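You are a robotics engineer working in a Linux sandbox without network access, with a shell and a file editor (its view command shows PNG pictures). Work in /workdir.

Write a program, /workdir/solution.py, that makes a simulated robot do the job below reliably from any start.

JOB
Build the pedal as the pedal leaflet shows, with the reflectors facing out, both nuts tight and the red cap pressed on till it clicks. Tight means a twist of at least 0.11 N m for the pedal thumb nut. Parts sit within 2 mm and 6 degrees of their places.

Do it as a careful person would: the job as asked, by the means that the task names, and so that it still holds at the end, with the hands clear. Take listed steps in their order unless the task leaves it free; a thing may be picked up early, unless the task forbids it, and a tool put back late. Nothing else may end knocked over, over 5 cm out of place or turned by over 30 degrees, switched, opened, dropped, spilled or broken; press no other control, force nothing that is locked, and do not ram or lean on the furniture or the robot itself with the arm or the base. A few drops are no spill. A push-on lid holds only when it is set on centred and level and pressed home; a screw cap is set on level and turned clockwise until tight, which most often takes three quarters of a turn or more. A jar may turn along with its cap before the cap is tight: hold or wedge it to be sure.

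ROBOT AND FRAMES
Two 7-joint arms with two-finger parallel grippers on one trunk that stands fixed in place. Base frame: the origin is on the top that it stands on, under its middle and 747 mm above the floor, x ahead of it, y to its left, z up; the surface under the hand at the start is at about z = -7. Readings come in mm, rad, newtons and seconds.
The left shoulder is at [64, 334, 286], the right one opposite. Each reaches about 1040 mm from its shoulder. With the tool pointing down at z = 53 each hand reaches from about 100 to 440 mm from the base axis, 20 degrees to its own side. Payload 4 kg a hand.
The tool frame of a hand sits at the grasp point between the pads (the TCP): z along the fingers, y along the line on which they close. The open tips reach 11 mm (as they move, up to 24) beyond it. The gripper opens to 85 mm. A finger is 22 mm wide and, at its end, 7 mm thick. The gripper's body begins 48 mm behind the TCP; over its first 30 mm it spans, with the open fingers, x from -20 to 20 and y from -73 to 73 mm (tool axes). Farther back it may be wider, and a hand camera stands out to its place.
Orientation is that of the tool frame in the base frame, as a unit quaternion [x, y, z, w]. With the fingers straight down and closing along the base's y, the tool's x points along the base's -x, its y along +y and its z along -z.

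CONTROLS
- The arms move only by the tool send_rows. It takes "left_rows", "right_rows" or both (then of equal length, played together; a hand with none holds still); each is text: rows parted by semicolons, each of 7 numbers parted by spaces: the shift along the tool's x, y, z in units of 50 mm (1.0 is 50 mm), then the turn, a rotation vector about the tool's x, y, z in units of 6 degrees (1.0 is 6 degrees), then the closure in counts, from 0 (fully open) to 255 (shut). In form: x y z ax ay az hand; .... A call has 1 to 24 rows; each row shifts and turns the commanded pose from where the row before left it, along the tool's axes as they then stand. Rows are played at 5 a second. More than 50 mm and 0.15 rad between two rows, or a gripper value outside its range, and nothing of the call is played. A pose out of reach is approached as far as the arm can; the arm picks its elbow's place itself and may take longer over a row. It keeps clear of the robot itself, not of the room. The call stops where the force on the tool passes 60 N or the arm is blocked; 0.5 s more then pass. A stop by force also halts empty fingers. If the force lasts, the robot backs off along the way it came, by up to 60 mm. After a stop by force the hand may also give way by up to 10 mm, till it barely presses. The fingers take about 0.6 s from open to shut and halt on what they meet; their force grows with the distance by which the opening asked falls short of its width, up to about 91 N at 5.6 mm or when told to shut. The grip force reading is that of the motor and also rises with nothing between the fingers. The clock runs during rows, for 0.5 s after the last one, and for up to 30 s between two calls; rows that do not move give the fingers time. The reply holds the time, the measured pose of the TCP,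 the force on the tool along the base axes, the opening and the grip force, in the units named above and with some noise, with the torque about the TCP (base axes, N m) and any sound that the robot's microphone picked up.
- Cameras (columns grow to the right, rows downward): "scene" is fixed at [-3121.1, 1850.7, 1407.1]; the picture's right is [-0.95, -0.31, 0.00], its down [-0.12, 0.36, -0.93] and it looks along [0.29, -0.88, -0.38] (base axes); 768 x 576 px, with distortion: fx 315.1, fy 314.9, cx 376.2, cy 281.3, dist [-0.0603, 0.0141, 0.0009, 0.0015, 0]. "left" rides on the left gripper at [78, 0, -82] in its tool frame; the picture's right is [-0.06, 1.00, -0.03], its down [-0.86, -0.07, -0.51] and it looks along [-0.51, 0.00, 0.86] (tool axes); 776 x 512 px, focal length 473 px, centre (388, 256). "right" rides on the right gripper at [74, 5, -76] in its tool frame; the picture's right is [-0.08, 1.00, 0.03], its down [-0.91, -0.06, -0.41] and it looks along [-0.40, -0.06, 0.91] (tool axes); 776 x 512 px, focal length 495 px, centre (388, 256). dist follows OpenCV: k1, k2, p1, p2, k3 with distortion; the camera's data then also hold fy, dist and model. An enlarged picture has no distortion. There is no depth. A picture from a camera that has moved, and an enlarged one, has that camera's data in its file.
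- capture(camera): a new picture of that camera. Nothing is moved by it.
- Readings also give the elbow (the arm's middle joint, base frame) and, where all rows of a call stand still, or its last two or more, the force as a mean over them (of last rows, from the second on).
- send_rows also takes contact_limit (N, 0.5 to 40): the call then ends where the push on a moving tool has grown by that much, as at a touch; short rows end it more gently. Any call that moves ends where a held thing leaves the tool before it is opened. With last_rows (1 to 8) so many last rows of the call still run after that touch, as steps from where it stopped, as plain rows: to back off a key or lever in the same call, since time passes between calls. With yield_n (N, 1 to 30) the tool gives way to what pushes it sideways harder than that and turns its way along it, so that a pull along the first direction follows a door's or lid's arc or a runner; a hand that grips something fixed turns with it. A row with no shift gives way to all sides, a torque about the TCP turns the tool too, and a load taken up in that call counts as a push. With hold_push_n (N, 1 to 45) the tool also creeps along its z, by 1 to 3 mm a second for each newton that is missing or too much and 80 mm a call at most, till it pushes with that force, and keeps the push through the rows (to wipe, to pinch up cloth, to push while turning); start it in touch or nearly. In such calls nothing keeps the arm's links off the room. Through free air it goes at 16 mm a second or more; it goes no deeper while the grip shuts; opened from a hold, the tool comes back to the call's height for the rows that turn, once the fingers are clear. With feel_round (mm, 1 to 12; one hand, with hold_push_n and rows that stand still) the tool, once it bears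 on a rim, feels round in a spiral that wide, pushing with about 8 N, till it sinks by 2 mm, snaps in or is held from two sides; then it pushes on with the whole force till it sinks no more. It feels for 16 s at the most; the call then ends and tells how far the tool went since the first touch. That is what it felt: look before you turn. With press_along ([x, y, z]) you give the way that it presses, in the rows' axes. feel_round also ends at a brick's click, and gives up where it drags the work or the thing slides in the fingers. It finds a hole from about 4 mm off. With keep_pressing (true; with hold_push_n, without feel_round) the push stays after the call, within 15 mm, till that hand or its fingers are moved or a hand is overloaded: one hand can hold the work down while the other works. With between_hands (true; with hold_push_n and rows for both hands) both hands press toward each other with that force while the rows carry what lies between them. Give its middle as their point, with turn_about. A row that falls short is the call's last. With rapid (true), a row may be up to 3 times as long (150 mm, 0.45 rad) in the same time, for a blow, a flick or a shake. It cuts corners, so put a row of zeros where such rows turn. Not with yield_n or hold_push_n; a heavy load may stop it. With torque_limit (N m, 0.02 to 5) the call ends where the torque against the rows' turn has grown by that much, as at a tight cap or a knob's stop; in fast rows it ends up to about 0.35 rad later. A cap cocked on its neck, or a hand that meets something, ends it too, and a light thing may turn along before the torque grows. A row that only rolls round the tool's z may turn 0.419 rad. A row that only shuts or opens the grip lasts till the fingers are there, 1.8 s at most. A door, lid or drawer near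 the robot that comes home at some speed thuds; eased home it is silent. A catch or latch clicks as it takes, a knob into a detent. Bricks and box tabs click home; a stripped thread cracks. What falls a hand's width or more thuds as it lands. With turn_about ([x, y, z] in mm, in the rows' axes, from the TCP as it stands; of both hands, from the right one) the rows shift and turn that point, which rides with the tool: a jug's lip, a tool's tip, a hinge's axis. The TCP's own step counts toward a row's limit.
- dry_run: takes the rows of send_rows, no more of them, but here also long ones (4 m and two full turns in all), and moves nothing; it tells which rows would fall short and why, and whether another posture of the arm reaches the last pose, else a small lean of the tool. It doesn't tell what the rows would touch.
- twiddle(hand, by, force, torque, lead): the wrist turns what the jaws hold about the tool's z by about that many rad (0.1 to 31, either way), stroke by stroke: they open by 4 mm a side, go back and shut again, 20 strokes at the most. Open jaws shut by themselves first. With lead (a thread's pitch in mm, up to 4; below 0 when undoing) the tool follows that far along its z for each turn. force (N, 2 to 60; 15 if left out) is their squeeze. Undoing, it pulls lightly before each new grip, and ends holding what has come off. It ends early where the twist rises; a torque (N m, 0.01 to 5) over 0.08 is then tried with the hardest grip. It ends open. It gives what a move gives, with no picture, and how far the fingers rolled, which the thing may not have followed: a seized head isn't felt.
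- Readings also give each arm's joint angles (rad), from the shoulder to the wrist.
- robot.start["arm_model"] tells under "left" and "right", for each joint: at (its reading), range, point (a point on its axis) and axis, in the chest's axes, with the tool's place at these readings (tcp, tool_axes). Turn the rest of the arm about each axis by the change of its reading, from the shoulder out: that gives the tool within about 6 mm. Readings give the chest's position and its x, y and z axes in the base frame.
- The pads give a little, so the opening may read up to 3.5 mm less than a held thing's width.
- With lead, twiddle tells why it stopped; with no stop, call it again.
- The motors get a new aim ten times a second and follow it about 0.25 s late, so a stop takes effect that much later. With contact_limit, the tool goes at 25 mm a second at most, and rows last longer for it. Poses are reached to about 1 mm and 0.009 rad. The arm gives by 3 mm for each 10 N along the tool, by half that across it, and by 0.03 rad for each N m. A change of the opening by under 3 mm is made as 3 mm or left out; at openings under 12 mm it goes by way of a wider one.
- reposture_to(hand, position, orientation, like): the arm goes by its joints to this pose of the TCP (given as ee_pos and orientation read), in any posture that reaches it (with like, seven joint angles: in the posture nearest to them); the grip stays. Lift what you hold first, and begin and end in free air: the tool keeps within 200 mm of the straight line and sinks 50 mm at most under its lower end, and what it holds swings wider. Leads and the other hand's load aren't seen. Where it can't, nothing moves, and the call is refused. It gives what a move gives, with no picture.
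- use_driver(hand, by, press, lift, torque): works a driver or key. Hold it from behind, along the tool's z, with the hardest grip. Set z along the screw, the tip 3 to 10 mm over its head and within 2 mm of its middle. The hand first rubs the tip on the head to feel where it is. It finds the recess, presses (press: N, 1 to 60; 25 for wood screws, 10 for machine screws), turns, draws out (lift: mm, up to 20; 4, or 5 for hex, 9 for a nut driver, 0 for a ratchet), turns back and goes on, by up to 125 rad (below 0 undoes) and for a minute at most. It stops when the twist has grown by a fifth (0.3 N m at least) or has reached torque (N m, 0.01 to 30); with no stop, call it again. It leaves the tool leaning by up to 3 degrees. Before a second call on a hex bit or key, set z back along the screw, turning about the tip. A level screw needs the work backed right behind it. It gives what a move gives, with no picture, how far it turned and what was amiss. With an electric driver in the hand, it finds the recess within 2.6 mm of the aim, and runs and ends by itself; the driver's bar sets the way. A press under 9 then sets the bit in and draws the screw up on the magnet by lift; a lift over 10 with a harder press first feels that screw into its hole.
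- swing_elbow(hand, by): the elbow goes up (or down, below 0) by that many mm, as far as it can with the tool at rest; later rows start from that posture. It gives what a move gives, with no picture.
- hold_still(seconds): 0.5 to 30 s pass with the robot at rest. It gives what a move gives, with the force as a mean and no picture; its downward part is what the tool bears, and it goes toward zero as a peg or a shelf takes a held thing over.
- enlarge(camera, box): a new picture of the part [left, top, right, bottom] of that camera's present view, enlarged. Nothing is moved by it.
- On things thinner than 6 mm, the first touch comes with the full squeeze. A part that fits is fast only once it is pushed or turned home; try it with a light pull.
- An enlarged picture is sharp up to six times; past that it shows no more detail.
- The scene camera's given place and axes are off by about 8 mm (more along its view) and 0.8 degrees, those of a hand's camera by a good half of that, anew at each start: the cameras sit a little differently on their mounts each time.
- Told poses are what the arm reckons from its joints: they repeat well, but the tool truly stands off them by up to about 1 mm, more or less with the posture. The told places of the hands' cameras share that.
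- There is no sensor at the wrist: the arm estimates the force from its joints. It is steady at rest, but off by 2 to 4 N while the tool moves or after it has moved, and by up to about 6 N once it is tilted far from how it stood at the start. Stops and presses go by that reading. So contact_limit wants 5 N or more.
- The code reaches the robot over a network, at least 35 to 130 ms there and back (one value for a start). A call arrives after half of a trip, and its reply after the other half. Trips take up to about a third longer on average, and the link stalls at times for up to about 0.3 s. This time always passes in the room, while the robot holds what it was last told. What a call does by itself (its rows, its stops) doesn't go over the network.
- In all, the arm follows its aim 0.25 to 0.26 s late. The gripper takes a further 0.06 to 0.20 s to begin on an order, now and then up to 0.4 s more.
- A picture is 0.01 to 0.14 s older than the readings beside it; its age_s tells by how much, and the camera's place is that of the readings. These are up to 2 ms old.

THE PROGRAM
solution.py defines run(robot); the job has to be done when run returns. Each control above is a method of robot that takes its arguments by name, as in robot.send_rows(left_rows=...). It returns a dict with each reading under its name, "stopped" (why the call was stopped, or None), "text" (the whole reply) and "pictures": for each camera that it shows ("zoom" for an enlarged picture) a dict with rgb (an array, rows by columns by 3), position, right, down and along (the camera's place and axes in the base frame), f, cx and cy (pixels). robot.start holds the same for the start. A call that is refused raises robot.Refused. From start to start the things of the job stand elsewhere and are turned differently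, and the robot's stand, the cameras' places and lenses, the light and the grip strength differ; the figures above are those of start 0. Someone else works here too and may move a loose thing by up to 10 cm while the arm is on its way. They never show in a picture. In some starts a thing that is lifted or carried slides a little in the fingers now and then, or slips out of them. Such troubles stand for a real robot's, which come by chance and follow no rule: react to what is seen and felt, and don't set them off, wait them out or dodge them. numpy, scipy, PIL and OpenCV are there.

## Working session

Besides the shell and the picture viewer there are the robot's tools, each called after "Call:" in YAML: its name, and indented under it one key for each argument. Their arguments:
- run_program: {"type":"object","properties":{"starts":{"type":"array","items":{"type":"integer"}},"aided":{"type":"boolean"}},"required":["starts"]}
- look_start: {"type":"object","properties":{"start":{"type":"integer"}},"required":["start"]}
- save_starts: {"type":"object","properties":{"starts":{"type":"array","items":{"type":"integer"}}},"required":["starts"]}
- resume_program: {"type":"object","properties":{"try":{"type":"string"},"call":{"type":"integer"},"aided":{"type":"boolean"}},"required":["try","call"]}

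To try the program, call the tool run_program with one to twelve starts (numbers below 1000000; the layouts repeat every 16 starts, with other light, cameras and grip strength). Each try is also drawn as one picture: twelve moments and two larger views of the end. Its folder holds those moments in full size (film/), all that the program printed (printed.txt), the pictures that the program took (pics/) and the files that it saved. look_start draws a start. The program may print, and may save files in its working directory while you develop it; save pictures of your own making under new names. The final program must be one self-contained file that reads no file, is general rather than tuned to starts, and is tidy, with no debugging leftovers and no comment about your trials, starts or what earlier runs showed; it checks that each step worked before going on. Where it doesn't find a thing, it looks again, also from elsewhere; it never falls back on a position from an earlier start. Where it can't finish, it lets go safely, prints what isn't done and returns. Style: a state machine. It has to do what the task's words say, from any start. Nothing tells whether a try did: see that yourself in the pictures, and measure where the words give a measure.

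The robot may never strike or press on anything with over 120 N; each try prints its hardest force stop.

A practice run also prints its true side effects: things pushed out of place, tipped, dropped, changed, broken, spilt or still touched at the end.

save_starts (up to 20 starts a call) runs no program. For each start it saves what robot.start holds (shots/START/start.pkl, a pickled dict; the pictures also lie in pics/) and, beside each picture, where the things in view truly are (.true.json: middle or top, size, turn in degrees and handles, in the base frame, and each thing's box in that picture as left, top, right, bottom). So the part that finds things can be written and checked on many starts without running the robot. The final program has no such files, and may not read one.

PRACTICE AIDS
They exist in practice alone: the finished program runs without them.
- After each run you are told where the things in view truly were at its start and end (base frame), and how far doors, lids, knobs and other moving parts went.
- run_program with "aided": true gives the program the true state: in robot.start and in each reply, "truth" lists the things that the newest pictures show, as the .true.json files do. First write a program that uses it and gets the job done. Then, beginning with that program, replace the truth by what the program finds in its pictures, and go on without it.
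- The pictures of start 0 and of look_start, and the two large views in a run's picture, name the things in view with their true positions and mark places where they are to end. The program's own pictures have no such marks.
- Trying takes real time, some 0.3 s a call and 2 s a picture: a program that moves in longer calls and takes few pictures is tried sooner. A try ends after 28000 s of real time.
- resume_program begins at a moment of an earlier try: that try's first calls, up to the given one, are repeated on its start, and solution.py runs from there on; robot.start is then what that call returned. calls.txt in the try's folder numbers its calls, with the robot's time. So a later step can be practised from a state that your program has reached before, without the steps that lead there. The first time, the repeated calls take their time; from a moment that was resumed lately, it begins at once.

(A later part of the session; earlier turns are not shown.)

```bash
cd /workdir && cat src/f_bench.py src/g_plan.py
```

```text
# --------------------------------------------------------------------------- what is known of the bench


class Part:
    """A part where it was last seen, and how sure that sighting is."""

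    def __init__(self, kind, pose, merit=0.0):
        self.kind, self.pose, self.merit = kind, pose, merit

    @property
    def upright(self):
        return self.pose[2, 2] > 0.97 or self.kind.reversible and self.pose[2, 2] < -0.97


class Bench:
    """The board, the jig with what has been fitted to it, and the loose parts."""

    def __init__(self, board, scale, columns):
        self.board, self.scale, self.columns = board, scale, columns
        self.jig = None
        self.fitted, self.loose = [], []
        self.off_table = None

    @property
    def board_z(self):
        return self.board[2, 3]

    @property
    def table_z(self):
        return self.board_z - self.scale * BOARD_THICKNESS

    def sized(self, pose):
        return pose @ grow(self.scale)

    def middle(self, part):
        return carry(self.sized(part.pose), part.kind.middle)

    def points(self, part):
        return carry(self.sized(part.pose), part.kind.shape.points)

    def pedal(self):
        """The jig and the parts on it, whose poses are kept relative to it."""
        return [Part(JIG, self.jig)] + [Part(part.kind, self.jig @ part.pose) for part in self.fitted]

    def screens(self, parts):
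        return [(part.kind.shape, self.sized(part.pose)) for part in parts]

    def beyond(self, places, pose, outline):
        """About how far each place lies outside an outline's box; negative within."""
        local = carry(inv(self.sized(pose)), places)[..., :2]
        return np.maximum(local - outline.max(0), outline.min(0) - local).max(-1)

    def board_colour(self, views):
        points = carry(self.sized(self.board), level_grid([-340.0, -90.0], [341, 91], 20, 0).reshape(-1, 3))
        return np.median(np.concatenate([sample(v.rgb, v.project(points)[None])[0, v.shows(points)] for v in views]), 0)

    def map_table(self, views):
        """Notes how far each place lies from the open blue top: there stand leaflets, or the table ends."""
        stack = Stack(views, WORK_AREA, 5.0, self.table_z)
        layer = stack.layer(self.table_z)
        on_board = self.beyond(stack.places, self.board, BOARD_OUTLINE) < 5
        top = cv2.morphologyEx(np.uint8(on_board | (layer[BLUE] > 0.3)), cv2.MORPH_OPEN, np.ones((3, 3)))
        labels = cv2.connectedComponents(top)[1]
        top = np.uint8(labels == np.median(labels[on_board]))
        top = cv2.morphologyEx(top, cv2.MORPH_CLOSE, cv2.getStructuringElement(cv2.MORPH_ELLIPSE, (13, 13)))
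        self.off_table = 5 * cv2.distanceTransform(1 - top, cv2.DIST_L2, 3)

    def distance_off_table(self, places):
        return sample(self.off_table, (places[..., :2] - WORK_AREA[0]) / 5)

    def supports(self, stack, kind):
        """The heights on which a thing of this kind may rest, each with the stack's cells that it covers."""
        places, scale = stack.places, self.scale
        off_board = self.beyond(places, self.board, BOARD_OUTLINE)
        on_table = (off_board > 0) & (self.distance_off_table(places) < 30)
        for column in self.columns:
            on_table &= np.linalg.norm(places[..., :2] - column, axis=-1) > 55
        levels = [(self.table_z, on_table), (self.board_z, off_board < 4)]
        if kind is not JIG:
            off_foot = self.beyond(places, self.jig, FOOT_OUTLINE)
            off_pedal = self.beyond(places, self.jig, stadium(90, 24))
            levels = [(z, covered & (off_foot > 0)) for z, covered in levels]
            levels.append((self.board_z + scale * FOOT_HEIGHT, (off_foot < 2) & (off_pedal > 3)))
            levels += [(self.board_z + scale * height, self.beyond(places, self.board, outline) < kind.size[0] / 3)
                       for outline, height, user in FIXTURES if user is kind]
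        return [(z, covered.ravel()) for z, covered in levels if covered.any()]

    def refine(self, views, part, shift, sink, tilt, reach, others=()):
        """Fit a part's pose to the views, given how far off it may be: level, in height and in lean."""
        kind = part.kind
        is_round = abs(part.pose[2, 2]) > 0.97 and not kind.period
        yaw = 0 if is_round else np.degrees(min(shift, 4) / max(kind.size[:2].max() / 2, 6))
        pose, quality = fit_pose(views, kind.shape, part.pose, [shift, shift, sink, tilt, tilt, yaw], reach,
                                 self.screens(others), self.scale * kind.middle, self.scale)
        return Part(kind, pose, quality * self.colour_share(views, Part(kind, pose), others))

    def colour_share(self, views, part, others=()):
        """1 if the part's own colour shows where it should, down to 0 if it doesn't."""
        if part.kind.colour is None or part.kind is BEARING and abs(part.pose[2, 2]) < 0.7:
            return 1.0
        core, shares = carry(self.sized(part.pose), part.kind.core), [[0.5]]
        for view in views:
            shown = view.shows(core)
            for shape, pose in self.screens(others):
                shown &= ~shape.hides(carry(inv(pose), core), carry(inv(pose), view.camera[:3, 3]), 0)
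            rgb = sample(view.rgb, view.project(core)[None])[0, shown]
            shares.append(colours_of(rgb, view.hand.white)[:, part.kind.colour])
        return ramp(np.concatenate(shares).mean(), 0.1, 0.5)

    def find(self, views, stack, kind, tries):
        """Things of a kind that the views may show, the likeliest first."""
        found = []
        for score, pose in proposals(stack, kind, self.scale, self.supports(stack, kind), tries):
            middle = self.middle(Part(kind, pose))
            near = sorted((view for view in views if view.shows(middle[None])[0]),
                          key=lambda view: np.linalg.norm(view.camera[:3, 3] - middle) / view.focal)[:4]
            if near:
                part = self.refine(near, Part(kind, pose), 1.5 * stack.cell, 0.5, 0, 2 * stack.cell,
                                   [] if kind is JIG else self.pedal())
                found.append(Part(kind, part.pose, part.merit * np.sqrt(min(score, 1))))
        return sorted(found, key=lambda part: -part.merit)

    def find_jig(self, views):
        """Look for the jig all over the bench; its x is kept toward where it pointed before."""
        found = self.find(views, Stack(views, WORK_AREA, 3.0, self.table_z), JIG, 2)
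        if not found or found[0].merit < 0.3:
            raise Trouble("the jig is not to be seen")
        before = self.board if self.jig is None else self.jig
        self.jig = found[0].pose @ turn(180 * Z * (found[0].pose[:3, 0] @ before[:3, 0] < 0))

    def overlap(self, a, b):
        return any(one.kind.shape.distance(carry(inv(self.sized(one.pose)), [self.middle(other)]))[0] < 5
                   for one, other in ((a, b), (b, a)))

    def take_stock(self, views, wanted, mistaken):
        """List the loose parts anew. Sightings like those that proved mistaken count less."""
        stack = Stack(views, WORK_AREA, 1.5, self.table_z)
        sightings = [part for kind in dict.fromkeys(wanted) for part in self.find(views, stack, kind, 8)]
        for part in sightings:
            part.merit *= 0.6 ** sum(other.kind is part.kind and self.overlap(part, other) for other in mistaken)
        self.loose, wanted = [], list(wanted)
        for part in sorted(sightings, key=lambda part: -part.merit):
            if part.merit > 0.12 and part.kind in wanted and not any(self.overlap(part, p) for p in self.loose):
                self.loose.append(part)
                wanted.remove(part.kind)

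    def study(self, views, part):
        """The best reading of close views of a part's surroundings. It may lean on something there."""
        place, pedal = self.middle(part)[:2], self.pedal()
        stack = Stack(views, np.array([place - 75, place + 75]), 1.0, self.table_z)
        guesses = self.find(views, stack, part.kind, 6)[:3]
        level = [self.refine(views, guess, 1, 0.7, 0, 1, pedal) for guess in guesses + [part]]
        best = max(level, key=lambda one: one.merit)
        if best.merit > 0.62:
            return best
        lean = 12 if part.kind.size.max() > 40 else 30
        starts = [Part(part.kind, nudged(one.pose, np.r_[0, 0, 2, tip], self.scale * part.kind.middle))
                  for one in level for tip in (0 * X, lean * X, -lean * X, lean * Y, -lean * Y)]
        leaning = max((self.refine(views, start, 3, 4, lean / 2, 5, pedal) for start in starts),
                      key=lambda one: one.merit)
        leaning = self.refine(views, leaning, 1, 1, lean / 6, 2, pedal)
        return leaning if leaning.merit > best.merit + 0.06 else best

    def confirm(self, view, part):
        """A part's pose in a close view from above, trying also the turns that look much the same from afar."""
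        kind, poses = part.kind, [part.pose]
        about = frame(self.scale * kind.centre)
        if kind.period == 360 or not kind.reversible:
            poses.append(part.pose @ about @ turn(180 * (Z if kind.period else X)) @ inv(about))
        return max((self.refine([view], Part(kind, pose), 2, 0.3, 0, 3.5, self.pedal()) for pose in poses),
                   key=lambda one: one.merit)


# --------------------------------------------------------------------------- planning


class Terrain:
    """Height maps of what stands on the bench, 1 mm to the cell, with the things widened by several margins."""

    CORNER, SIZE = np.array([-340.0, -980.0]), (1200, 1960)

    def __init__(self, bench, parts):
        board, scale = bench.sized(bench.board), bench.scale
        prisms = [carry(board, layers_of(outline, [height])) for outline, height, _ in [(BOARD_OUTLINE, 0, None), *FIXTURES]]
        prisms += [np.array(layers_of(circle(50, *column), [900])) for column in bench.columns]
        prisms += [carry(bench.sized(part.pose), corners) for part in parts for corners in part.kind.shape.corners]
        places = level_grid(self.CORNER + 2, self.CORNER + self.SIZE, 5.0, 0.0)
        leaflets = np.minimum(1.5 * bench.distance_off_table(places), 280) * (places[..., 0] > 360)
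        ground = cv2.resize(np.float32(bench.table_z + leaflets), self.SIZE)
        self.maps = {margin: ground.copy() for margin in (1, 4, 7, 18)}
        for prism in sorted(prisms, key=lambda corners: corners[:, 2].max()):
            outline = cv2.convexHull(np.int32(np.rint(8 * (prism[:, :2] - self.CORNER))))
            for margin, heights in self.maps.items():
                cv2.fillConvexPoly(heights, outline, prism[:, 2].max(), shift=3)
                cv2.polylines(heights, [outline], True, prism[:, 2].max(), 2 * margin - 1, shift=3)
        self.travel_z = bench.jig[2, 3] + scale * ROD_TOP + 18

    def over(self, points, margin):
        cells = np.clip(np.rint(points[:, :2] - self.CORNER).astype(int), 0, np.array(self.SIZE) - 1)
        return np.min(points[:, 2] - self.maps[margin][cells[:, 1], cells[:, 0]])

    def headroom(self, pose, *gaps, roomy=False):
        """How far the hand could sink from a pose before it touches, or before it comes near if roomy."""
        gaps = tuple(int(round(gap)) for gap in gaps)
        fingers, body = carry(pose, finger_points(gaps)), carry(pose, body_points(max(gaps)))
        if roomy:
            return min(self.over(fingers, 4), self.over(body, 18) - 12)
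        return min(self.over(fingers, 1), self.over(body, 7) - 2)

    def aloft(self, pose, load=()):
        """The pose raised or lowered so that the hand, with these points that it holds, just clears the jig."""
        points = np.r_[finger_points((20,)), body_points(40), np.reshape(load, (-1, 3))]
        return raised(pose, self.travel_z - carry(pose, points)[:, 2].min())

    def way(self, hand, start, goal, load=()):
        """Poses to pass from start to goal, both aloft: straight, or else upright over the middle of the bench."""
        passed = hand.route([start, goal], 40.0)[len(hand.route([start], 40.0)):-1]
        if all(np.isfinite(hand.strain(pose)) and self.headroom(pose, 60, roomy=True) > 0 for pose in passed):
            return [goal]
        stops = [frame([np.clip(x, 240, 330), y, z], tool_rotation(heading_of(pose)))
                 for pose in (start, goal) for x, y, z in [pose[:3, 3]]]
        return [max(stop, self.aloft(stop, load), key=lambda pose: pose[2, 3]) for stop in stops] + [goal]


class Grasp:
    """A way for one hand to take a part. The goal is the tool's pose at the seat, or where the part is put down."""

    def __init__(self, hand, pose, width, opening, cost):
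        self.hand, self.pose, self.width, self.opening, self.cost = hand, pose, width, opening, cost
        self.to_seat, self.goal = True, None


def pinches(part, scale):
    """Where a part can be pinched: the point, the closing direction, the width, points of contact, a cost."""
    kind, rotation = part.kind, part.pose[:3, :3]
    up = rotation.T @ Z
    if kind.period:
        directions = [(Y, 0), (-Y, 0), (X, 5), (-X, 5)]
    elif abs(up[2]) > 0.97:
        directions = [(spin(angle * Z) @ X, 0) for angle in range(0, 360, 15)]
    else:
        directions = [(spin(roll * Z) @ unit(np.cross(up, Z)), abs(wrap(roll, 180)))
                      for roll in (0, 180, 20, -20, 160, 200)]
    for direction, cost in directions + [(Z, 20), (-Z, 20)]:
        by_ends = abs(direction[2]) > 0.5
        flat = by_ends or kind.period
        width = scale * (abs(direction @ kind.size) if flat else kind.size[0])
        if abs(direction @ up) > 0.6 or width > 70:
            continue
        heights = [kind.hold, kind.size[2] - kind.hold] if kind.tall else [kind.hold]
        spread = box_points((-4, -4, -4), (4, 4, 4), 2.0) * (1 - np.abs(direction) if flat else Z)
        for height in [kind.middle[2]] if by_ends else heights:
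            point = kind.centre * np.abs(direction) * X + height * Z
            if (point - kind.middle) @ up > -12:
                contact = carry(part.pose, scale * np.clip(point + spread, kind.low, kind.high))
                yield carry(part.pose, scale * point), rotation @ direction, width, contact, cost


def grasps_of(part, scale, hands, terrain):
    """All the grasps of a part that the arms reach and that touch nothing else."""
    for point, closing, width, contact, cost in pinches(part, scale):
        fingers = unit(closing * closing[2] - Z)
        upright = np.c_[np.cross(closing, fingers), closing, fingers]
        for pitch in (0, 10, -10, 20, -20, 30, -30, -38, 45, 52, 60):
            rotation = upright @ spin(pitch * Y)
            centred = frame(point + (part.kind.bite - tip_reach(width)) * rotation[:, 2], rotation)
            able = [hand for hand in hands if np.isfinite(hand.strain(centred))]
            options = []
            for aside, spare in itertools.product((0, 4, -4), (12, 6)) if able else ():
                pose, opening = centred @ frame(aside * X), max(width + spare, 13)
                pose = raised(pose, max(0, 0.2 - terrain.headroom(pose, width, opening)))
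                x, _, z = carry(inv(pose), contact).T
                purchase = np.minimum(11 - np.abs(x), tip_reach(width) - z).max()
                if purchase > 1.8:
                    cramped = terrain.headroom(pose, opening, roomy=True) < -1
                    extra = 0.5 * abs(aside) + 12 - spare + 8 * cramped + 10 * ramp(purchase, 5, 2)
                    options.append((extra, pose, opening))
                    if extra == 0:
                        break
            if options:
                extra, pose, opening = min(options, key=lambda option: option[0])
                for hand in able:
                    yield Grasp(hand, pose, width, opening, cost + extra + 0.25 * abs(pitch) + hand.strain(pose))


def tool_for(held, middle, up, heading, place):
    """The tool pose that brings a held part's middle to a place, with a direction of the tool frame upward."""
    rotation = tool_rotation(heading) @ swing_onto(up, -Z)
    return frame(place - rotation @ carry(held, middle), rotation)


def standing_end(kind, held):
    """The direction, in the tool frame, that points up when the held part stands as it is fitted."""
    return -held[:3, 2] if kind.reversible and held[2, 2] > 0 else held[:3, 2]


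def seating(grasp, kind, held, seat, scale, terrain):
    """The cost and the tool pose with which a held part would be home in its seat; None if there is none."""
    up, middle = standing_end(kind, held), scale * kind.middle
    lean = angle_between(up, -Z)
    if lean > 33 or abs(up[1]) > 0.2 or kind.period and abs(held[1, 1]) < 0.9:
        return None
    options = []
    for heading in bearing_of(seat[:3, 0]) + np.array([0, 180]):
        pose = tool_for(held, middle, up, heading, carry(seat, middle))
        twist = wrap(bearing_of((pose @ held)[:3, 0]) - bearing_of(seat[:3, 0]), kind.period) if kind.period else 0
        pose = tool_for(held, middle, up, heading - twist, carry(seat, middle))
        short = max(0, -terrain.headroom(pose, grasp.width, grasp.width + 8))
        cost = 0.4 * lean + max(grasp.hand.strain(raised(pose, rise)) for rise in (short, 100))
        if abs(twist) < 30 and short < 40 and np.isfinite(cost):
            options.append((cost, pose))
    return min(options, key=lambda option: option[0], default=None)


def free_spots(bench, others):
    """Clear places on the board, within reach of both hands, where a part can be put down; the best first."""
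    board = bench.sized(bench.board)
    spots = carry(board, level_grid([-300.0, -50.0], [301, 71], 20, 0).reshape(-1, 3))
    things = np.concatenate([bench.points(part)[::5] for part in others]
                            + [carry(board, layers_of(outline, [0])) for outline, _, _ in FIXTURES])
    room = np.linalg.norm(spots[:, None, :2] - things[:, :2], axis=2).min(1)
    merit = np.minimum(room, 70) - 0.15 * np.linalg.norm(spots[:, :2] - [290, 0], axis=1)
    for _ in range(3):
        best = spots[merit.argmax()]
        merit[np.linalg.norm(spots - best, axis=1) < 90] = -np.inf
        yield best


def setting_down(grasp, kind, held, scale, terrain, spots):
    """The cost and the tool pose with which to put a held part down, upright if that can be; or None."""
    points, middle = carry(held @ grow(scale), kind.shape.points), scale * kind.middle
    if kind.period:
        sides = [held[:3, 0], held[:3, 1]] if kind is BLOCK else [held[:3, 0]] if kind is REFLECTOR else []
    else:
        sides = [unit(np.cross(held[:3, 2], X if abs(held[1, 2]) > 0.7 else Y))]
    ways = [(standing_end(kind, held), 0)] + [(sign * side, 100) for side in sides for sign in (1, -1)]
    options = []
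    for (up, penalty), (rank, spot) in itertools.product(ways, enumerate(spots)):
        lean = angle_between(up, -Z)
        for heading in range(0, 360, 30) if lean < 65 and abs(up[1]) < 0.4 else ():
            pose = tool_for(held, middle, up, heading, spot)
            pose = raised(pose, spot[2] - carry(pose, points)[:, 2].min())
            cost = penalty + 4 * rank + 0.25 * lean + grasp.hand.strain(pose) + grasp.hand.strain(raised(pose, 140))
            if np.isfinite(cost):
                drop = max(0, -terrain.headroom(pose, grasp.width, grasp.width + 10))
                if drop < 4:
                    cramped = terrain.headroom(pose, grasp.width + 10, roomy=True) < -drop - 1
                    options.append((cost + 3 * drop + 8 * cramped, raised(pose, drop)))
    return min(options, key=lambda option: option[0], default=None)


def plan_grasp(part, seat, bench, hands, failed):
    """The best grasp from which a part can go to its seat, or else to a place where it is easier to take."""
    others = bench.pedal() + [other for other in bench.loose if other is not part]
    terrain = Terrain(bench, others)
    grasps = list(grasps_of(part, bench.scale, hands, terrain))
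    for grasp in grasps:
        grasp.cost += sum(40 * ramp(np.linalg.norm(unspin(old.pose[:3, :3].T @ grasp.pose[:3, :3])), 45, 0)
                          for old in failed if old.hand is grasp.hand)
    grasps.sort(key=lambda grasp: grasp.cost)
    spots, best, least = list(free_spots(bench, others)), None, np.inf
    for to_seat, detour in ((True, 0), (False, 60)):
        for grasp in itertools.takewhile(lambda grasp: grasp.cost + detour < least, grasps):
            held = inv(grasp.pose) @ part.pose
            onward = (seating(grasp, part.kind, held, seat, bench.scale, terrain) if to_seat
                      else setting_down(grasp, part.kind, held, bench.scale, terrain, spots))
            if onward and grasp.cost + detour + onward[0] < least:
                best, least = grasp, grasp.cost + detour + onward[0]
                best.to_seat, best.goal = to_seat, onward[1]
    if best is None:
        raise Trouble(f"there is no room to take the {part.kind.name}")
    return best
```

```bash
cd /workdir && cat src/e_find.py devtail.py dev.py exp2.py t1.py t2.py ed.py dv.py
```

```text
# --------------------------------------------------------------------------- finding things

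WORK_AREA = np.array([[-40.0, -680.0], [560.0, 680.0]])
EDGE_COS, EDGE_SIN, COUNT = range(NAVY + 1, NAVY + 4)


def colours_of(rgb, white):
    """How much each pixel has of each colour class; white is the board's colour in that camera."""
    red, green, blue = np.moveaxis(np.log(rgb / np.float32(white) + 0.06), -1, 0)
    warmth = red - blue
    is_red = ramp(red - green - 0.2 * (green - blue), 0.5, 0.75)
    is_amber = ramp(warmth, 0.6, 0.95) * (1 - is_red)
    is_black = ramp(np.maximum(red, blue), -0.45, -0.75) * ramp(np.abs(warmth), 0.35, 0.15)
    is_blue = ramp(warmth, -0.1, -0.35)
    is_navy = is_blue * ramp(red + blue - 2 * green, 0.05, 0.3)
    return np.stack([is_amber, is_red, is_black, is_blue, is_navy], -1)


def edges_of(rgb):
    """Edges, at half the size, as vectors of up to unit length along twice the angle of their normals."""
    tone = np.log(rgb + np.float32(40)) @ np.float32(2 * np.eye(3) - 1 / 3)
    dx, dy = (cv2.Sobel(tone, -1, *order, scale=0.25) for order in ((1, 0), (0, 1)))
    xx, yy, xy = (halved(np.einsum("ijk,ijk->ij", a, b) / 3) for a, b in ((dx, dx), (dy, dy), (dx, dy)))
    return np.stack([xx - yy, 2 * xy], -1) / (xx + yy + 0.11 ** 2)[..., None]


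def halved(image):
    return cv2.resize(image, None, fx=0.5, fy=0.5, interpolation=cv2.INTER_AREA)


def level_grid(low, high, cell, z):
    xs, ys = np.meshgrid(*(np.arange(a, b, cell) for a, b in zip(low, high)))
    return np.stack([xs, ys, np.full_like(xs, z)], -1)


class Stack:
    """Views laid over each other on level planes, seen from above. Only what lies in a plane is sharp there."""

    def __init__(self, views, area, cell, floor):
        self.cell, self.floor = cell, floor
        self.places = level_grid(*area, cell, floor)
        self.sheets = [sheet for sheet in (self.flatten(view, area) for view in views) if sheet]
        self.layers = {}

    def flatten(self, view, area):
        """A view's colours, edges and coverage on the floor plane, with its corner and its eye."""
        coarse = level_grid(area[0] - 90, area[1] + 90, 4 * self.cell, self.floor)
        shown = view.shows(coarse.reshape(-1, 3)).reshape(coarse.shape[:2]).astype(np.uint8)
        left, top, width, height = cv2.boundingRect(shown)
        if min(width, height) < 3:
            return None
        corner = coarse[top, left, :2] - 1.5 * self.cell
        fine = level_grid(corner - self.cell / 4, corner + (4 * np.array([width, height]) - 0.5) * self.cell,
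                          self.cell / 2, self.floor)
        eye = view.camera[:3, 3]
        blur = 0.25 * self.cell * view.focal / (eye[2] - self.floor)
        rgb = sample(cv2.GaussianBlur(view.rgb, (0, 0), blur), view.project(fine))
        cover = np.kron(cv2.erode(shown, None)[top:top + height, left:left + width], np.ones((4, 4), np.float32))
        features = np.dstack([colours_of(halved(rgb), view.hand.white), edges_of(rgb), np.ones_like(cover)])
        return features * cover[..., None], corner, eye

    def layer(self, z):
        """The mean colours and edges of the views on the plane nearest to that height, and their count."""
        index = round((z - self.floor) / 3)
        if index not in self.layers:
            total = np.zeros((*self.places.shape[:2], COUNT + 1), np.float32)
            for features, corner, eye in self.sheets:
                spread = (eye[2] - self.floor) / (eye[2] - self.floor - 3 * index)
                shift = (eye[:2] + spread * (self.places[0, 0, :2] - eye[:2]) - corner) / self.cell
                total += cv2.warpAffine(features, np.c_[spread * np.eye(2), shift], total.shape[1::-1],
                                        flags=cv2.INTER_LINEAR | cv2.WARP_INVERSE_MAP)
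            total[..., :COUNT] /= total[..., COUNT:] + 0.3
            self.layers[index] = np.ascontiguousarray(np.moveaxis(total, 2, 0))
        return self.layers[index]

    def gather(self, cells, point, channel):
        """One channel at the cells, each shifted by the point's x and y, on the point's plane."""
        shift = round(point[1] / self.cell) * self.places.shape[1] + round(point[0] / self.cell)
        return self.layer(point[2])[channel].take(cells + shift, mode="clip")

    def score(self, cells, pattern, pose):
        """How much each cell looks like the pattern, which the pose turns and lifts."""
        sides = np.zeros((4, len(cells)), np.float32)
        angles = 2 * (pattern.normals + np.radians(bearing_of(pose[:3, 0])))
        for point, angle, weight, side in zip(carry(pose, pattern.edges), angles, pattern.weights, pattern.sides):
            sides[side] += float(weight * np.cos(angle)) * self.gather(cells, point, EDGE_COS)
            sides[side] += float(weight * np.sin(angle)) * self.gather(cells, point, EDGE_SIN)
        total = (sides.mean(0) + sides.min(0)) / 2
        for point, weight in zip(carry(pose, pattern.spots), pattern.spot_weights):
            total += float(weight) * self.gather(cells, point, pattern.colour)
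        return total


class Pattern:
    """What a thing that lies in a certain way looks like from above: edges, and colour within but not around."""

    def __init__(self, kind, way, period, scale):
        shape = kind.shape
        lying = way @ frame(-kind.middle)
        lying = raised(lying, -carry(lying, shape.points)[:, 2].min())
        self.pose = frame(scale * lying[:3, 3], lying[:3, :3])
        self.colour = kind.colour
        points, tangents = scale * carry(lying, shape.points), shape.tangents @ lying[:3, :3].T
        eye = carry(inv(lying), 5000 * Z)
        weights = shape.weights(eye) * ~shape.hides(shape.points, eye, -0.05) * (np.abs(tangents[:, 2]) < 0.7)
        chosen = np.flatnonzero(weights)
        chosen = chosen[::1 + len(chosen) // 72]
        self.edges = points[chosen]
        self.normals = np.arctan2(tangents[chosen, 0], -tangents[chosen, 1])
        self.sides = np.where(np.cos(2 * self.normals) > 0, self.edges[:, 0] > 0, 2 + (self.edges[:, 1] > 0))
        self.weights = weights[chosen] / np.bincount(self.sides, weights[chosen])[self.sides]
        self.core = scale * carry(lying, kind.core)
        self.spots, self.spot_weights = self.core, np.full(len(self.core), 0.5 / max(len(self.core), 1))
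        if kind.colour in (AMBER, RED, BLACK, NAVY):
            rays = np.c_[circle(1, sides=12), np.zeros(12)]
            extremes = points[np.argmax(points @ (rays + 1e-3 * Z).T, 0)]
            self.spots = np.r_[self.core, extremes + 4 * rays]
            self.spot_weights = np.r_[self.spot_weights, np.full(12, -0.5 / 12)]
        self.radius = np.linalg.norm(points[:, :2], axis=1).max()
        self.period = period

    def yaws(self, cell):
        count = int(np.ceil(np.radians(self.period) * max(self.radius, 12) / (2 * cell)))
        return np.linspace(0, self.period, max(count, 1), endpoint=False)

    def worth_trying(self, stack, level):
        """The cells near which there is enough of the colour, or enough of edges."""
        if self.colour in (AMBER, RED, BLACK):
            colour = stack.layer(level + self.core[:, 2].mean())[self.colour]
            return cv2.dilate(colour, np.ones((5, 5))).ravel() > 0.3
        edges = np.hypot(*stack.layer(level + np.median(self.edges[:, 2]))[EDGE_COS:COUNT])
        window = int(2 * (min(self.radius, 20) + 3) / stack.cell)
        return cv2.blur(edges, (window, window)).ravel() > 0.035


def proposals(stack, kind, scale, supports, count):
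    """The likeliest poses of things of a kind, best first. A support is a height and the cells that it covers."""
    found = []
    for way, period in kind.ways:
        pattern = Pattern(kind, way, period, scale)
        for level, covered in supports:
            cells = np.flatnonzero(covered & pattern.worth_trying(stack, level))
            poses = [frame(level * Z, spin(yaw * Z)) for yaw in pattern.yaws(stack.cell)]
            if len(cells) == 0:
                continue
            scores = np.array([stack.score(cells, pattern, pose) for pose in poses])
            best, places = scores.max(0), stack.places.reshape(-1, 3)[cells] * [1, 1, 0]
            for _ in range(count):
                i = best.argmax()
                if best[i] > 0.1:
                    found.append((best[i], frame(places[i]) @ poses[scores[:, i].argmax()] @ pattern.pose))
                best[np.linalg.norm(places - places[i], axis=1) < 14] = 0
    return sorted(found, key=lambda entry: -entry[0])[:count]


def find_board(views):
    """The pose of the middle of the grey board's top, its y pointing away from the robot, and the kit's scale."""
    stack = Stack(views, WORK_AREA, 5.0, 5.0)
    layer = stack.layer(5.0)
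    grey = (1 - 2.3 * layer[BLUE]) * np.minimum(layer[COUNT], 1)
    around = level_grid([-400.0, -400.0], [401, 401], 5.0, 0.0)
    tries = []
    for yaw in np.arange(-135.0, -45.0, 1.5):
        beyond = np.max(np.abs(around @ spin(yaw * Z))[..., :2] - 0.96 * BOARD_OUTLINE[2], -1)
        scores = cv2.filter2D(grey, -1, -np.sign(beyond) * (np.abs(beyond) < 30), borderType=cv2.BORDER_CONSTANT)
        tries.append((scores.max(), frame(stack.places.reshape(-1, 3)[scores.argmax()], spin(yaw * Z))))
    pose = max(tries, key=lambda entry: entry[0])[1]
    sights = [Sight(view, BOARD, lambda x, back=inv(view.camera): back @ nudged(pose, x) @ grow(x[6]),
                    [view.fingers()]) for view in views]
    sigma = [5, 8, 8, 1e-3, 1e-3, 1, 0.03]
    x, quality = max((fit(sights, [0, 0, z, 0, 0, 0, scale], sigma, 14) for z in (-6, 6) for scale in (0.94, 0.99)),
                     key=lambda result: result[1])
    return nudged(pose, x), x[6], quality

# ---------------- development harness
import pickle, time
np.set_printoptions(precision=2, suppress=True, linewidth=220)
LOG = open('log.txt', 'w')
def log(*a): print(*a, file=LOG, flush=True)
def short(h):
    r = h.reply
    return 'p%s F%s Tz%.2f gap%.1f sq%.0f %s' % (h.pose[:3, 3], h.force, r[h.name + '_ft_torque'][2], h.gap, h.squeeze, [l[:150] for l in r['text'].split('\n') if not l.startswith(('left_', 'right_', 'chest', 'time_s')) and 'joints allow' not in l] or '')
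def ps(P): return '%s yaw%.1f tilt%s' % (P[:3, 3], bearing_of(P[:3, 0]), np.degrees(P[:2, 2]).round(1))
class Spy:
    def __init__(s, robot):
        s.r = robot; s.start = robot.start; s.Refused = robot.Refused; s.n = 0; s.calls = 0; s.last = robot.start; s.truth = robot.start.get('truth'); s.full = open('moves.txt', 'w')
    def __getattr__(s, name):
        f = getattr(s.r, name)
        def call(**k):
            r = f(**k); s.calls += 1
            if name in ('capture', 'enlarge'):
                pic = dict(list(r['pictures'].values())[0]); pic['rgb'] = cv2.imencode('.png', pic['rgb'], [cv2.IMWRITE_PNG_COMPRESSION, 1])[1]
                d = {a: v for a, v in s.last.items() if a not in ('pictures', 'arm_model')}
                s.truth = d['truth'] = r.get('truth'); d['pic'] = pic; d['hand'] = k['camera']; d['box'] = k.get('box')
                pickle.dump(d, open('s%03d_%s.pkl' % (s.n, k['camera']), 'wb')); s.n += 1
                print(s.calls, name, 'pic', s.n - 1, file=s.full, flush=True)
            elif name == 'dry_run':
                print(s.calls, name, r['text'][:300], file=s.full, flush=True)
            else:
                s.last = r
                h = k.get('hand') or ('left' if 'left_rows' in k else 'right')
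                rows = k.get(h + '_rows', '')
                print(s.calls, 't%.0f' % r['time_s'], name[:7], h[0], rows.count(';') + 1, rows.split(' ')[-1], {a: b for a, b in k.items() if 'rows' not in a and a not in ('hand', 'position', 'orientation', 'like')} or '', r[h + '_ee_pos'], 'F', r[h + '_wrist_force'], 'g', r[h + '_finger_gap'], r[h + '_gripper_force'], 'q', np.array(r[h + '_joint angles']),
                      [l[:220] for l in r['text'].split('\n') if not l.startswith(('left_', 'right_', 'chest', 'time_s')) and 'joints allow' not in l] or '', file=s.full, flush=True)
            return r
        return call
import glob,functools,pickle,json,sys,time
for _f in sorted(glob.glob('/workdir/src/*.py')): exec(compile(open(_f).read(),_f,'exec'))
from dv import load,shots
from mont import mont
class FH:
    def __init__(s,name): s.name=name; s.correction=np.eye(4); s.told_mount=None; s.white=np.full(3,130.)
    mount=property(lambda s:s.told_mount@s.correction)
def views(run):
    S=shots(run); H={n:FH(n) for n in ('left','right')}; V=[]
    for n in H:
        M=[inv(frame(d[n+'_ee_pos'],Rotation.from_quat(d[n+'_orientation']).as_matrix()))@camera_pose(d['pic']) for d in S if d['hand']==n]
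        if M: H[n].told_mount=frame(np.median([m[:3,3] for m in M],0),Rotation.from_matrix([m[:3,:3] for m in M]).mean().as_matrix())
    for d in S:
        v=View(d['pic'],H[d['hand']],d[d['hand']+'_finger_gap']); v.d=d; V.append(v)
    return V,H
def draw(view,items,k=1,im=None,crop=None,screens=()):
    im=cv2.resize(view.rgb[:,:,::-1],None,fx=k,fy=k,interpolation=cv2.INTER_CUBIC) if im is None else im
    allp=[]
    for shape,pose in items:
        ch,w=Sight(view,shape,lambda x:inv(view.camera)@pose,screens).visible(None)
        P=(view.project(carry(pose,shape.points[ch]))+.5)*k-.5; allp+=list(P)
        for p in P: cv2.circle(im,(int(p[0]*16),int(p[1]*16)),12,(0,255,0),-1,cv2.LINE_AA,4)
    if crop and allp:
        c=(np.min(allp,0)+np.max(allp,0))/2; r=max(np.ptp(allp,axis=0).max()/2*1.25,20)
        M=np.array([[crop/2/r,0,crop/2-c[0]*crop/2/r],[0,crop/2/r,crop/2-c[1]*crop/2/r]]); im=cv2.warpAffine(im,M,(crop,crop),flags=cv2.INTER_AREA)
    return im
def rectify(view,pose,xr,yr,res,grid=True,gain=1):
    xs=np.arange(xr[0],xr[1],1/res);ys=np.arange(yr[1],yr[0],-1/res)
    G=np.stack([*np.meshgrid(xs,ys),np.zeros((len(ys),len(xs)))],-1)
    im=np.ascontiguousarray(sample(view.rgb,view.project(carry(pose,G)))[:,:,::-1])
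    if gain!=1: im=(255*(im/255.)**(1/gain)).astype(np.uint8)
    if grid:
        st=1 if res>=12 else 5
        for x in range(int(np.ceil(xr[0]/st))*st,int(xr[1])+1,st):
            for y in range(int(np.ceil(yr[0]/st))*st,int(yr[1])+1,st):
                p=(int(round((x-xr[0])*res)),int(round((yr[1]-y)*res))); big=x%(5*st)==0 and y%(5*st)==0
                cv2.circle(im,p,2 if big else 0,(0,255,255) if big else (0,255,0),-1)
                if big: cv2.putText(im,'%d,%d'%(x,y),(p[0]+2,p[1]-2),0,.33,(0,255,255))
    return im
KN={'pedal bearing':BEARING,'pedal barrel':BARREL,'rubber tread block':BLOCK,'pedal reflector':REFLECTOR,'pedal end plate':PLATE,'pedal thumb nut':NUT,'dust cap':CAP}
def oldbench(r,noise=0.):
    C,J,s,T=pickle.load(open('/workdir/CAL.pkl','rb'))[r]; V,H=views(r)
    for n in H: H[n].correction=C[n]@correction_of(noise*np.random.normal(size=6)*[.3,.3,.3,.12,.12,.12])
    b=Bench(J@frame(np.array([0,55,-41.2])*s),s,np.array([[0,0],[60,330],[60,-330.]])); b.jig=J
    for h in H.values(): h.white=b.board_colour([v for v in V if v.hand is h])
    b.map_table(V); return b,V,T
def crops(V,p,n=4,r=45,size=220):
    p=np.array(p,float); out=[]
    for v in sorted([v for v in V if v.shows(p[None])[0]],key=lambda v:np.linalg.norm(v.camera[:3,3]-p)/v.focal)[:n]:
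        c=v.project(p); k=size/2/(r*v.focal/np.linalg.norm(v.camera[:3,3]-p))
        out.append(cv2.warpAffine(np.ascontiguousarray(v.rgb[:,:,::-1]),np.array([[k,0,size/2-k*c[0]],[0,k,size/2-k*c[1]]]),(size,size),flags=cv2.INTER_CUBIC))
    return out+[np.zeros((size,size,3),np.uint8)]*(n-len(out))
def run(robot):
    robot=Spy(robot); L,Rr=Hand(robot,'left'),Hand(robot,'right'); h=L
    T=lambda p,psi,pit=0: frame(p,tool_rotation(psi,pit))
    Rr.go(T([150,-660,330],-75)); h.go(T([260,200,300],0))
    vs=[]
    for g in (20,50,85): h.open_to(g); vs.append(h.capture())
    x,q=fit_camera_to_fingers(vs); h.correction=correction_of(x); log('cal',x,q)
    F=lambda x,y,z,a: frame([x,y,z],spin([0,0,a]))
    for P in (F(253,174,9,97),F(253,282,9,86)):
        for psi in (90,-90):
            R=tool_rotation(psi,-25)
            d=70
            while h.posture(frame(P[:3,3]+[0,0,45]-R[:,2]*d,R))[2]<262: d+=10
            h.go(T([*P[:2,3],220],psi),frame(P[:3,3]+[0,0,45]-R[:,2]*d,R)); h.zoom(carry(P,SHAPES['reflector'].points)); h.go(T([*P[:2,3],220],psi))
    # photograph the other hand
    h.go(T([260,170,300],-90,50)); 
    for psi in (0,90):
        Rr.go(T([280,-120,230],psi)); h.capture()
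    Rr.go(T([150,-660,330],-75))
    J=frame([213,-18,50],spin([0,0,-84.2]))
    for h in (L,Rr):
        if h is Rr:
            L.go(T([150,660,330],75)); h.go(T([260,-200,300],0))
            for g in (20,50,85): h.open_to(g); h.capture()
        for y in (150,-150): h.go(T([230,-18+y*h.side,310],0)); h.zoom(carry(J,np.r_[JIG.points,STAND.points[:100]]))
        for psi in (-84,6,96): h.go(T([213,-18,190],psi)); h.zoom(carry(J,np.r_[JIG.points,STAND.points[:100]])); log(h.joints)
        h.go(T([213,-18,300],0))
exec(open('dev.py').read())
CAL=pickle.load(open('CAL.pkl','rb')); ims=[]; R={}
for r in CAL:
    b,V,T=oldbench(r,.4); t=time.time(); st=Stack(V,WORK_AREA,1.5,b.table_z); ims.append(cv2.cvtColor(np.uint8(np.clip(b.off_table*4+60*(b.off_table>0),0,255)).T[::-1,::-1],cv2.COLOR_GRAY2BGR))
    for name,kind in KN.items():
        F=b.find(V,st,kind,8); tt=[t for t in T if t['name']==name]; used=set()
        for x in tt:
            c=[i for i,p in enumerate(F) if np.linalg.norm(b.middle(p)-x['centre'])<(35 if kind.tall or kind is PLATE else 18)]; used|=set(c)
            if not c: print(r,'MISSED',x); continue
            p=F[c[0]]; e=np.linalg.norm(carry(b.sized(p.pose),(kind.low+kind.high)/2)-x['centre']); tilt=angle_between(p.pose[:3,2],Z); dy=wrap(bearing_of(p.pose[:3,0])-x['yaw'],kind.period) if kind.period else 0
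            R.setdefault((name,1),[]).append([p.merit,p.score,p.quality])
            if e>2.5 or abs(tilt-x['tilt'])>10 or abs(dy)>6: print(r,name,'OFF e%.1f tilt%.0f/%.0f dy%.0f'%(e,tilt,x['tilt'],dy),[(round(angle_between(F[i].pose[:3,2],Z)),'%.2f %.2f'%(F[i].score,F[i].quality)) for i in c])
        f=[p for i,p in enumerate(F) if i not in used]
        if f: R.setdefault((name,0),[]).append([f[0].merit,f[0].score,f[0].quality]); (f[0].merit>.33) and print(r,name,'FALSE',b.middle(f[0]).round(),np.array(R[name,0][-1]))
print('t',time.time()-t)
for k in sorted(R): print(k,len(R[k]),'min',np.min(R[k],0),'med',np.median(R[k],0),'max',np.max(R[k],0))
mont(ims,'v/a.png',5)
exec(open('dev.py').read())
class R: start=pickle.load(open('shots/3/start.pkl','rb'))
hands=[Hand(R,'left'),Hand(R,'right')]; print([h.shoulder for h in hands])
def truthparts(b,T):
    out=[]
    for t in T:
        k=KN.get(t['name'])
        if k: Rm=spin(t['yaw']*Z)@spin(t['tilt']*(X if t['tilt'] else Y)); out.append(Part(k,frame(t['centre']-Rm@k.centre*b.scale,Rm),1))
    return out
for r in pickle.load(open('CAL.pkl','rb')):
    b,V,T=oldbench(r); 
    try: b.loose=[Part(KN[n],p,m) for n,p,m in pickle.load(open(f'v/loose_{r}.pkl','rb'))]
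    except FileNotFoundError:
        b.take_stock(V,[s.kind for s in LEAFLET],[]); pickle.dump([({v:k for k,v in KN.items()}[p.kind],p.pose,p.merit) for p in b.loose],open(f'v/loose_{r}.pkl','wb'))
    out=[]; t0=time.time()
    for st in LEAFLET:
        p=[p for p in b.loose if p.kind is st.kind][0]; seat=frame(b.scale*np.array([st.x,0,st.z]),spin(180*Z*(st.x<0)))
        try:
            g=plan_grasp(p,b.jig@seat,b,hands,[]); out.append('%s:%s%d/%d c%.0f%s'%(st.kind.name[-4:],g.hand.name[0].upper(),heading_of(g.pose),round(np.degrees(np.arcsin(g.pose[2,0]))),g.cost,'' if g.to_seat else ' STAGE(%d/%d)'%(heading_of(g.goal),round(np.degrees(np.arcsin(g.goal[2,0]))))))
        except Trouble as e: out.append('FAIL '+st.title+str(b.middle(p).round()))
        b.loose.remove(p); b.fitted.append(Part(st.kind,seat))
    print(r[9:],'%.1fs'%(time.time()-t0),' '.join(out))
def sub(f,*pairs):
    s=open(f).read()
    for a,b in zip(pairs[::2],pairs[1::2]):
        assert s.count(a)==1,(f,a,s.count(a)); s=s.replace(a,b)
    open(f,'w').write(s)
def between(f,a,b,new):
    s=open(f).read(); assert s.count(a)==1,(f,a,s.count(a)); i=s.index(a); j=s.index(b,i+1) if b else len(s)
    open(f,'w').write(s[:i]+new+s[j:])
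import pickle,glob,cv2,numpy as np,json,sys
from mont import mont
np.set_printoptions(precision=2,suppress=True,linewidth=200)
def load(f):
    d=pickle.load(open(f,'rb'))
    if d['pic']['rgb'].ndim<3: d['pic']['rgb']=cv2.imdecode(d['pic']['rgb'],1)
    d['file']=f
    return d
def shots(run): return [load(f) for f in sorted(glob.glob(f'runs/{run}/s[0-9]*.pkl'))]
def bgr(d):
    im=np.ascontiguousarray(d['pic']['rgb'][:,:,::-1]); cv2.putText(im,d['file'][5:-4],(4,14),0,0.45,(0,255,255),1); return im
if __name__=='__main__':
    # dv.py cols scale run idx,idx,.. [run idx,..]
    ims=[]
    for run,idx in zip(sys.argv[3::2],sys.argv[4::2]):
        fs=sorted(glob.glob(f'runs/{run}/s[0-9]*.pkl'))
        ims+=[bgr(load(fs[int(i)])) for i in idx.split(',')] if idx!='all' else [bgr(load(f)) for f in fs]
    mont(ims,'v/a.png',int(sys.argv[1]),float(sys.argv[2]))
```

View /workdir/start0/pics/000_left.png

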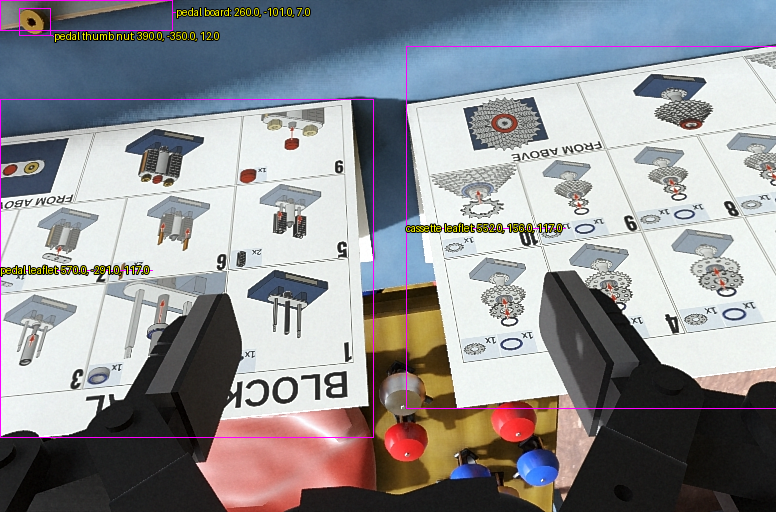

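```bash
cd /workdir && ls runs old old/* v | head -120; cat start0/pics/000_left.json | head -50; ls shots | head -30
```

```text
old:
src1

old/src1:
a_geom.py
b_shapes.py
c_fit.py
d_hand.py

runs:
002_start0
003_start1
003_start16
003_start17
004_start2
004_start3
004_start4
004_start5
004_start6
004_start7
004_start8
005_start10
005_start11
005_start12
005_start13
005_start14
005_start15
005_start32
005_start33
005_start9
006_start3
007_start3
008_start3
009_start3
010_start3
011_start3
012_start3
013_start3
014_start3

v:
a.png
b.png
c.png
loose_003_start1.pkl
loose_003_start16.pkl
loose_003_start17.pkl
loose_004_start2.pkl
loose_004_start3.pkl
loose_004_start4.pkl
loose_004_start5.pkl
loose_004_start6.pkl
loose_004_start7.pkl
loose_004_start8.pkl
loose_005_start10.pkl
loose_005_start11.pkl
loose_005_start12.pkl
loose_005_start13.pkl
loose_005_start14.pkl
loose_005_start15.pkl
loose_005_start32.pkl
loose_005_start33.pkl
loose_005_start9.pkl
{"position": [375.7, -74.4, 443.3], "right": [0.0604, 0.9976, 0.0327], "down": [0.8604, -0.0687, 0.505], "along": [0.506, -0.0024, -0.8625], "f": 472.9, "cx": 388.0, "cy": 256.0, "age_s": 0.042}0
1
10
11
12
13
14
15
2
3
4
5
6
7
8
9
```

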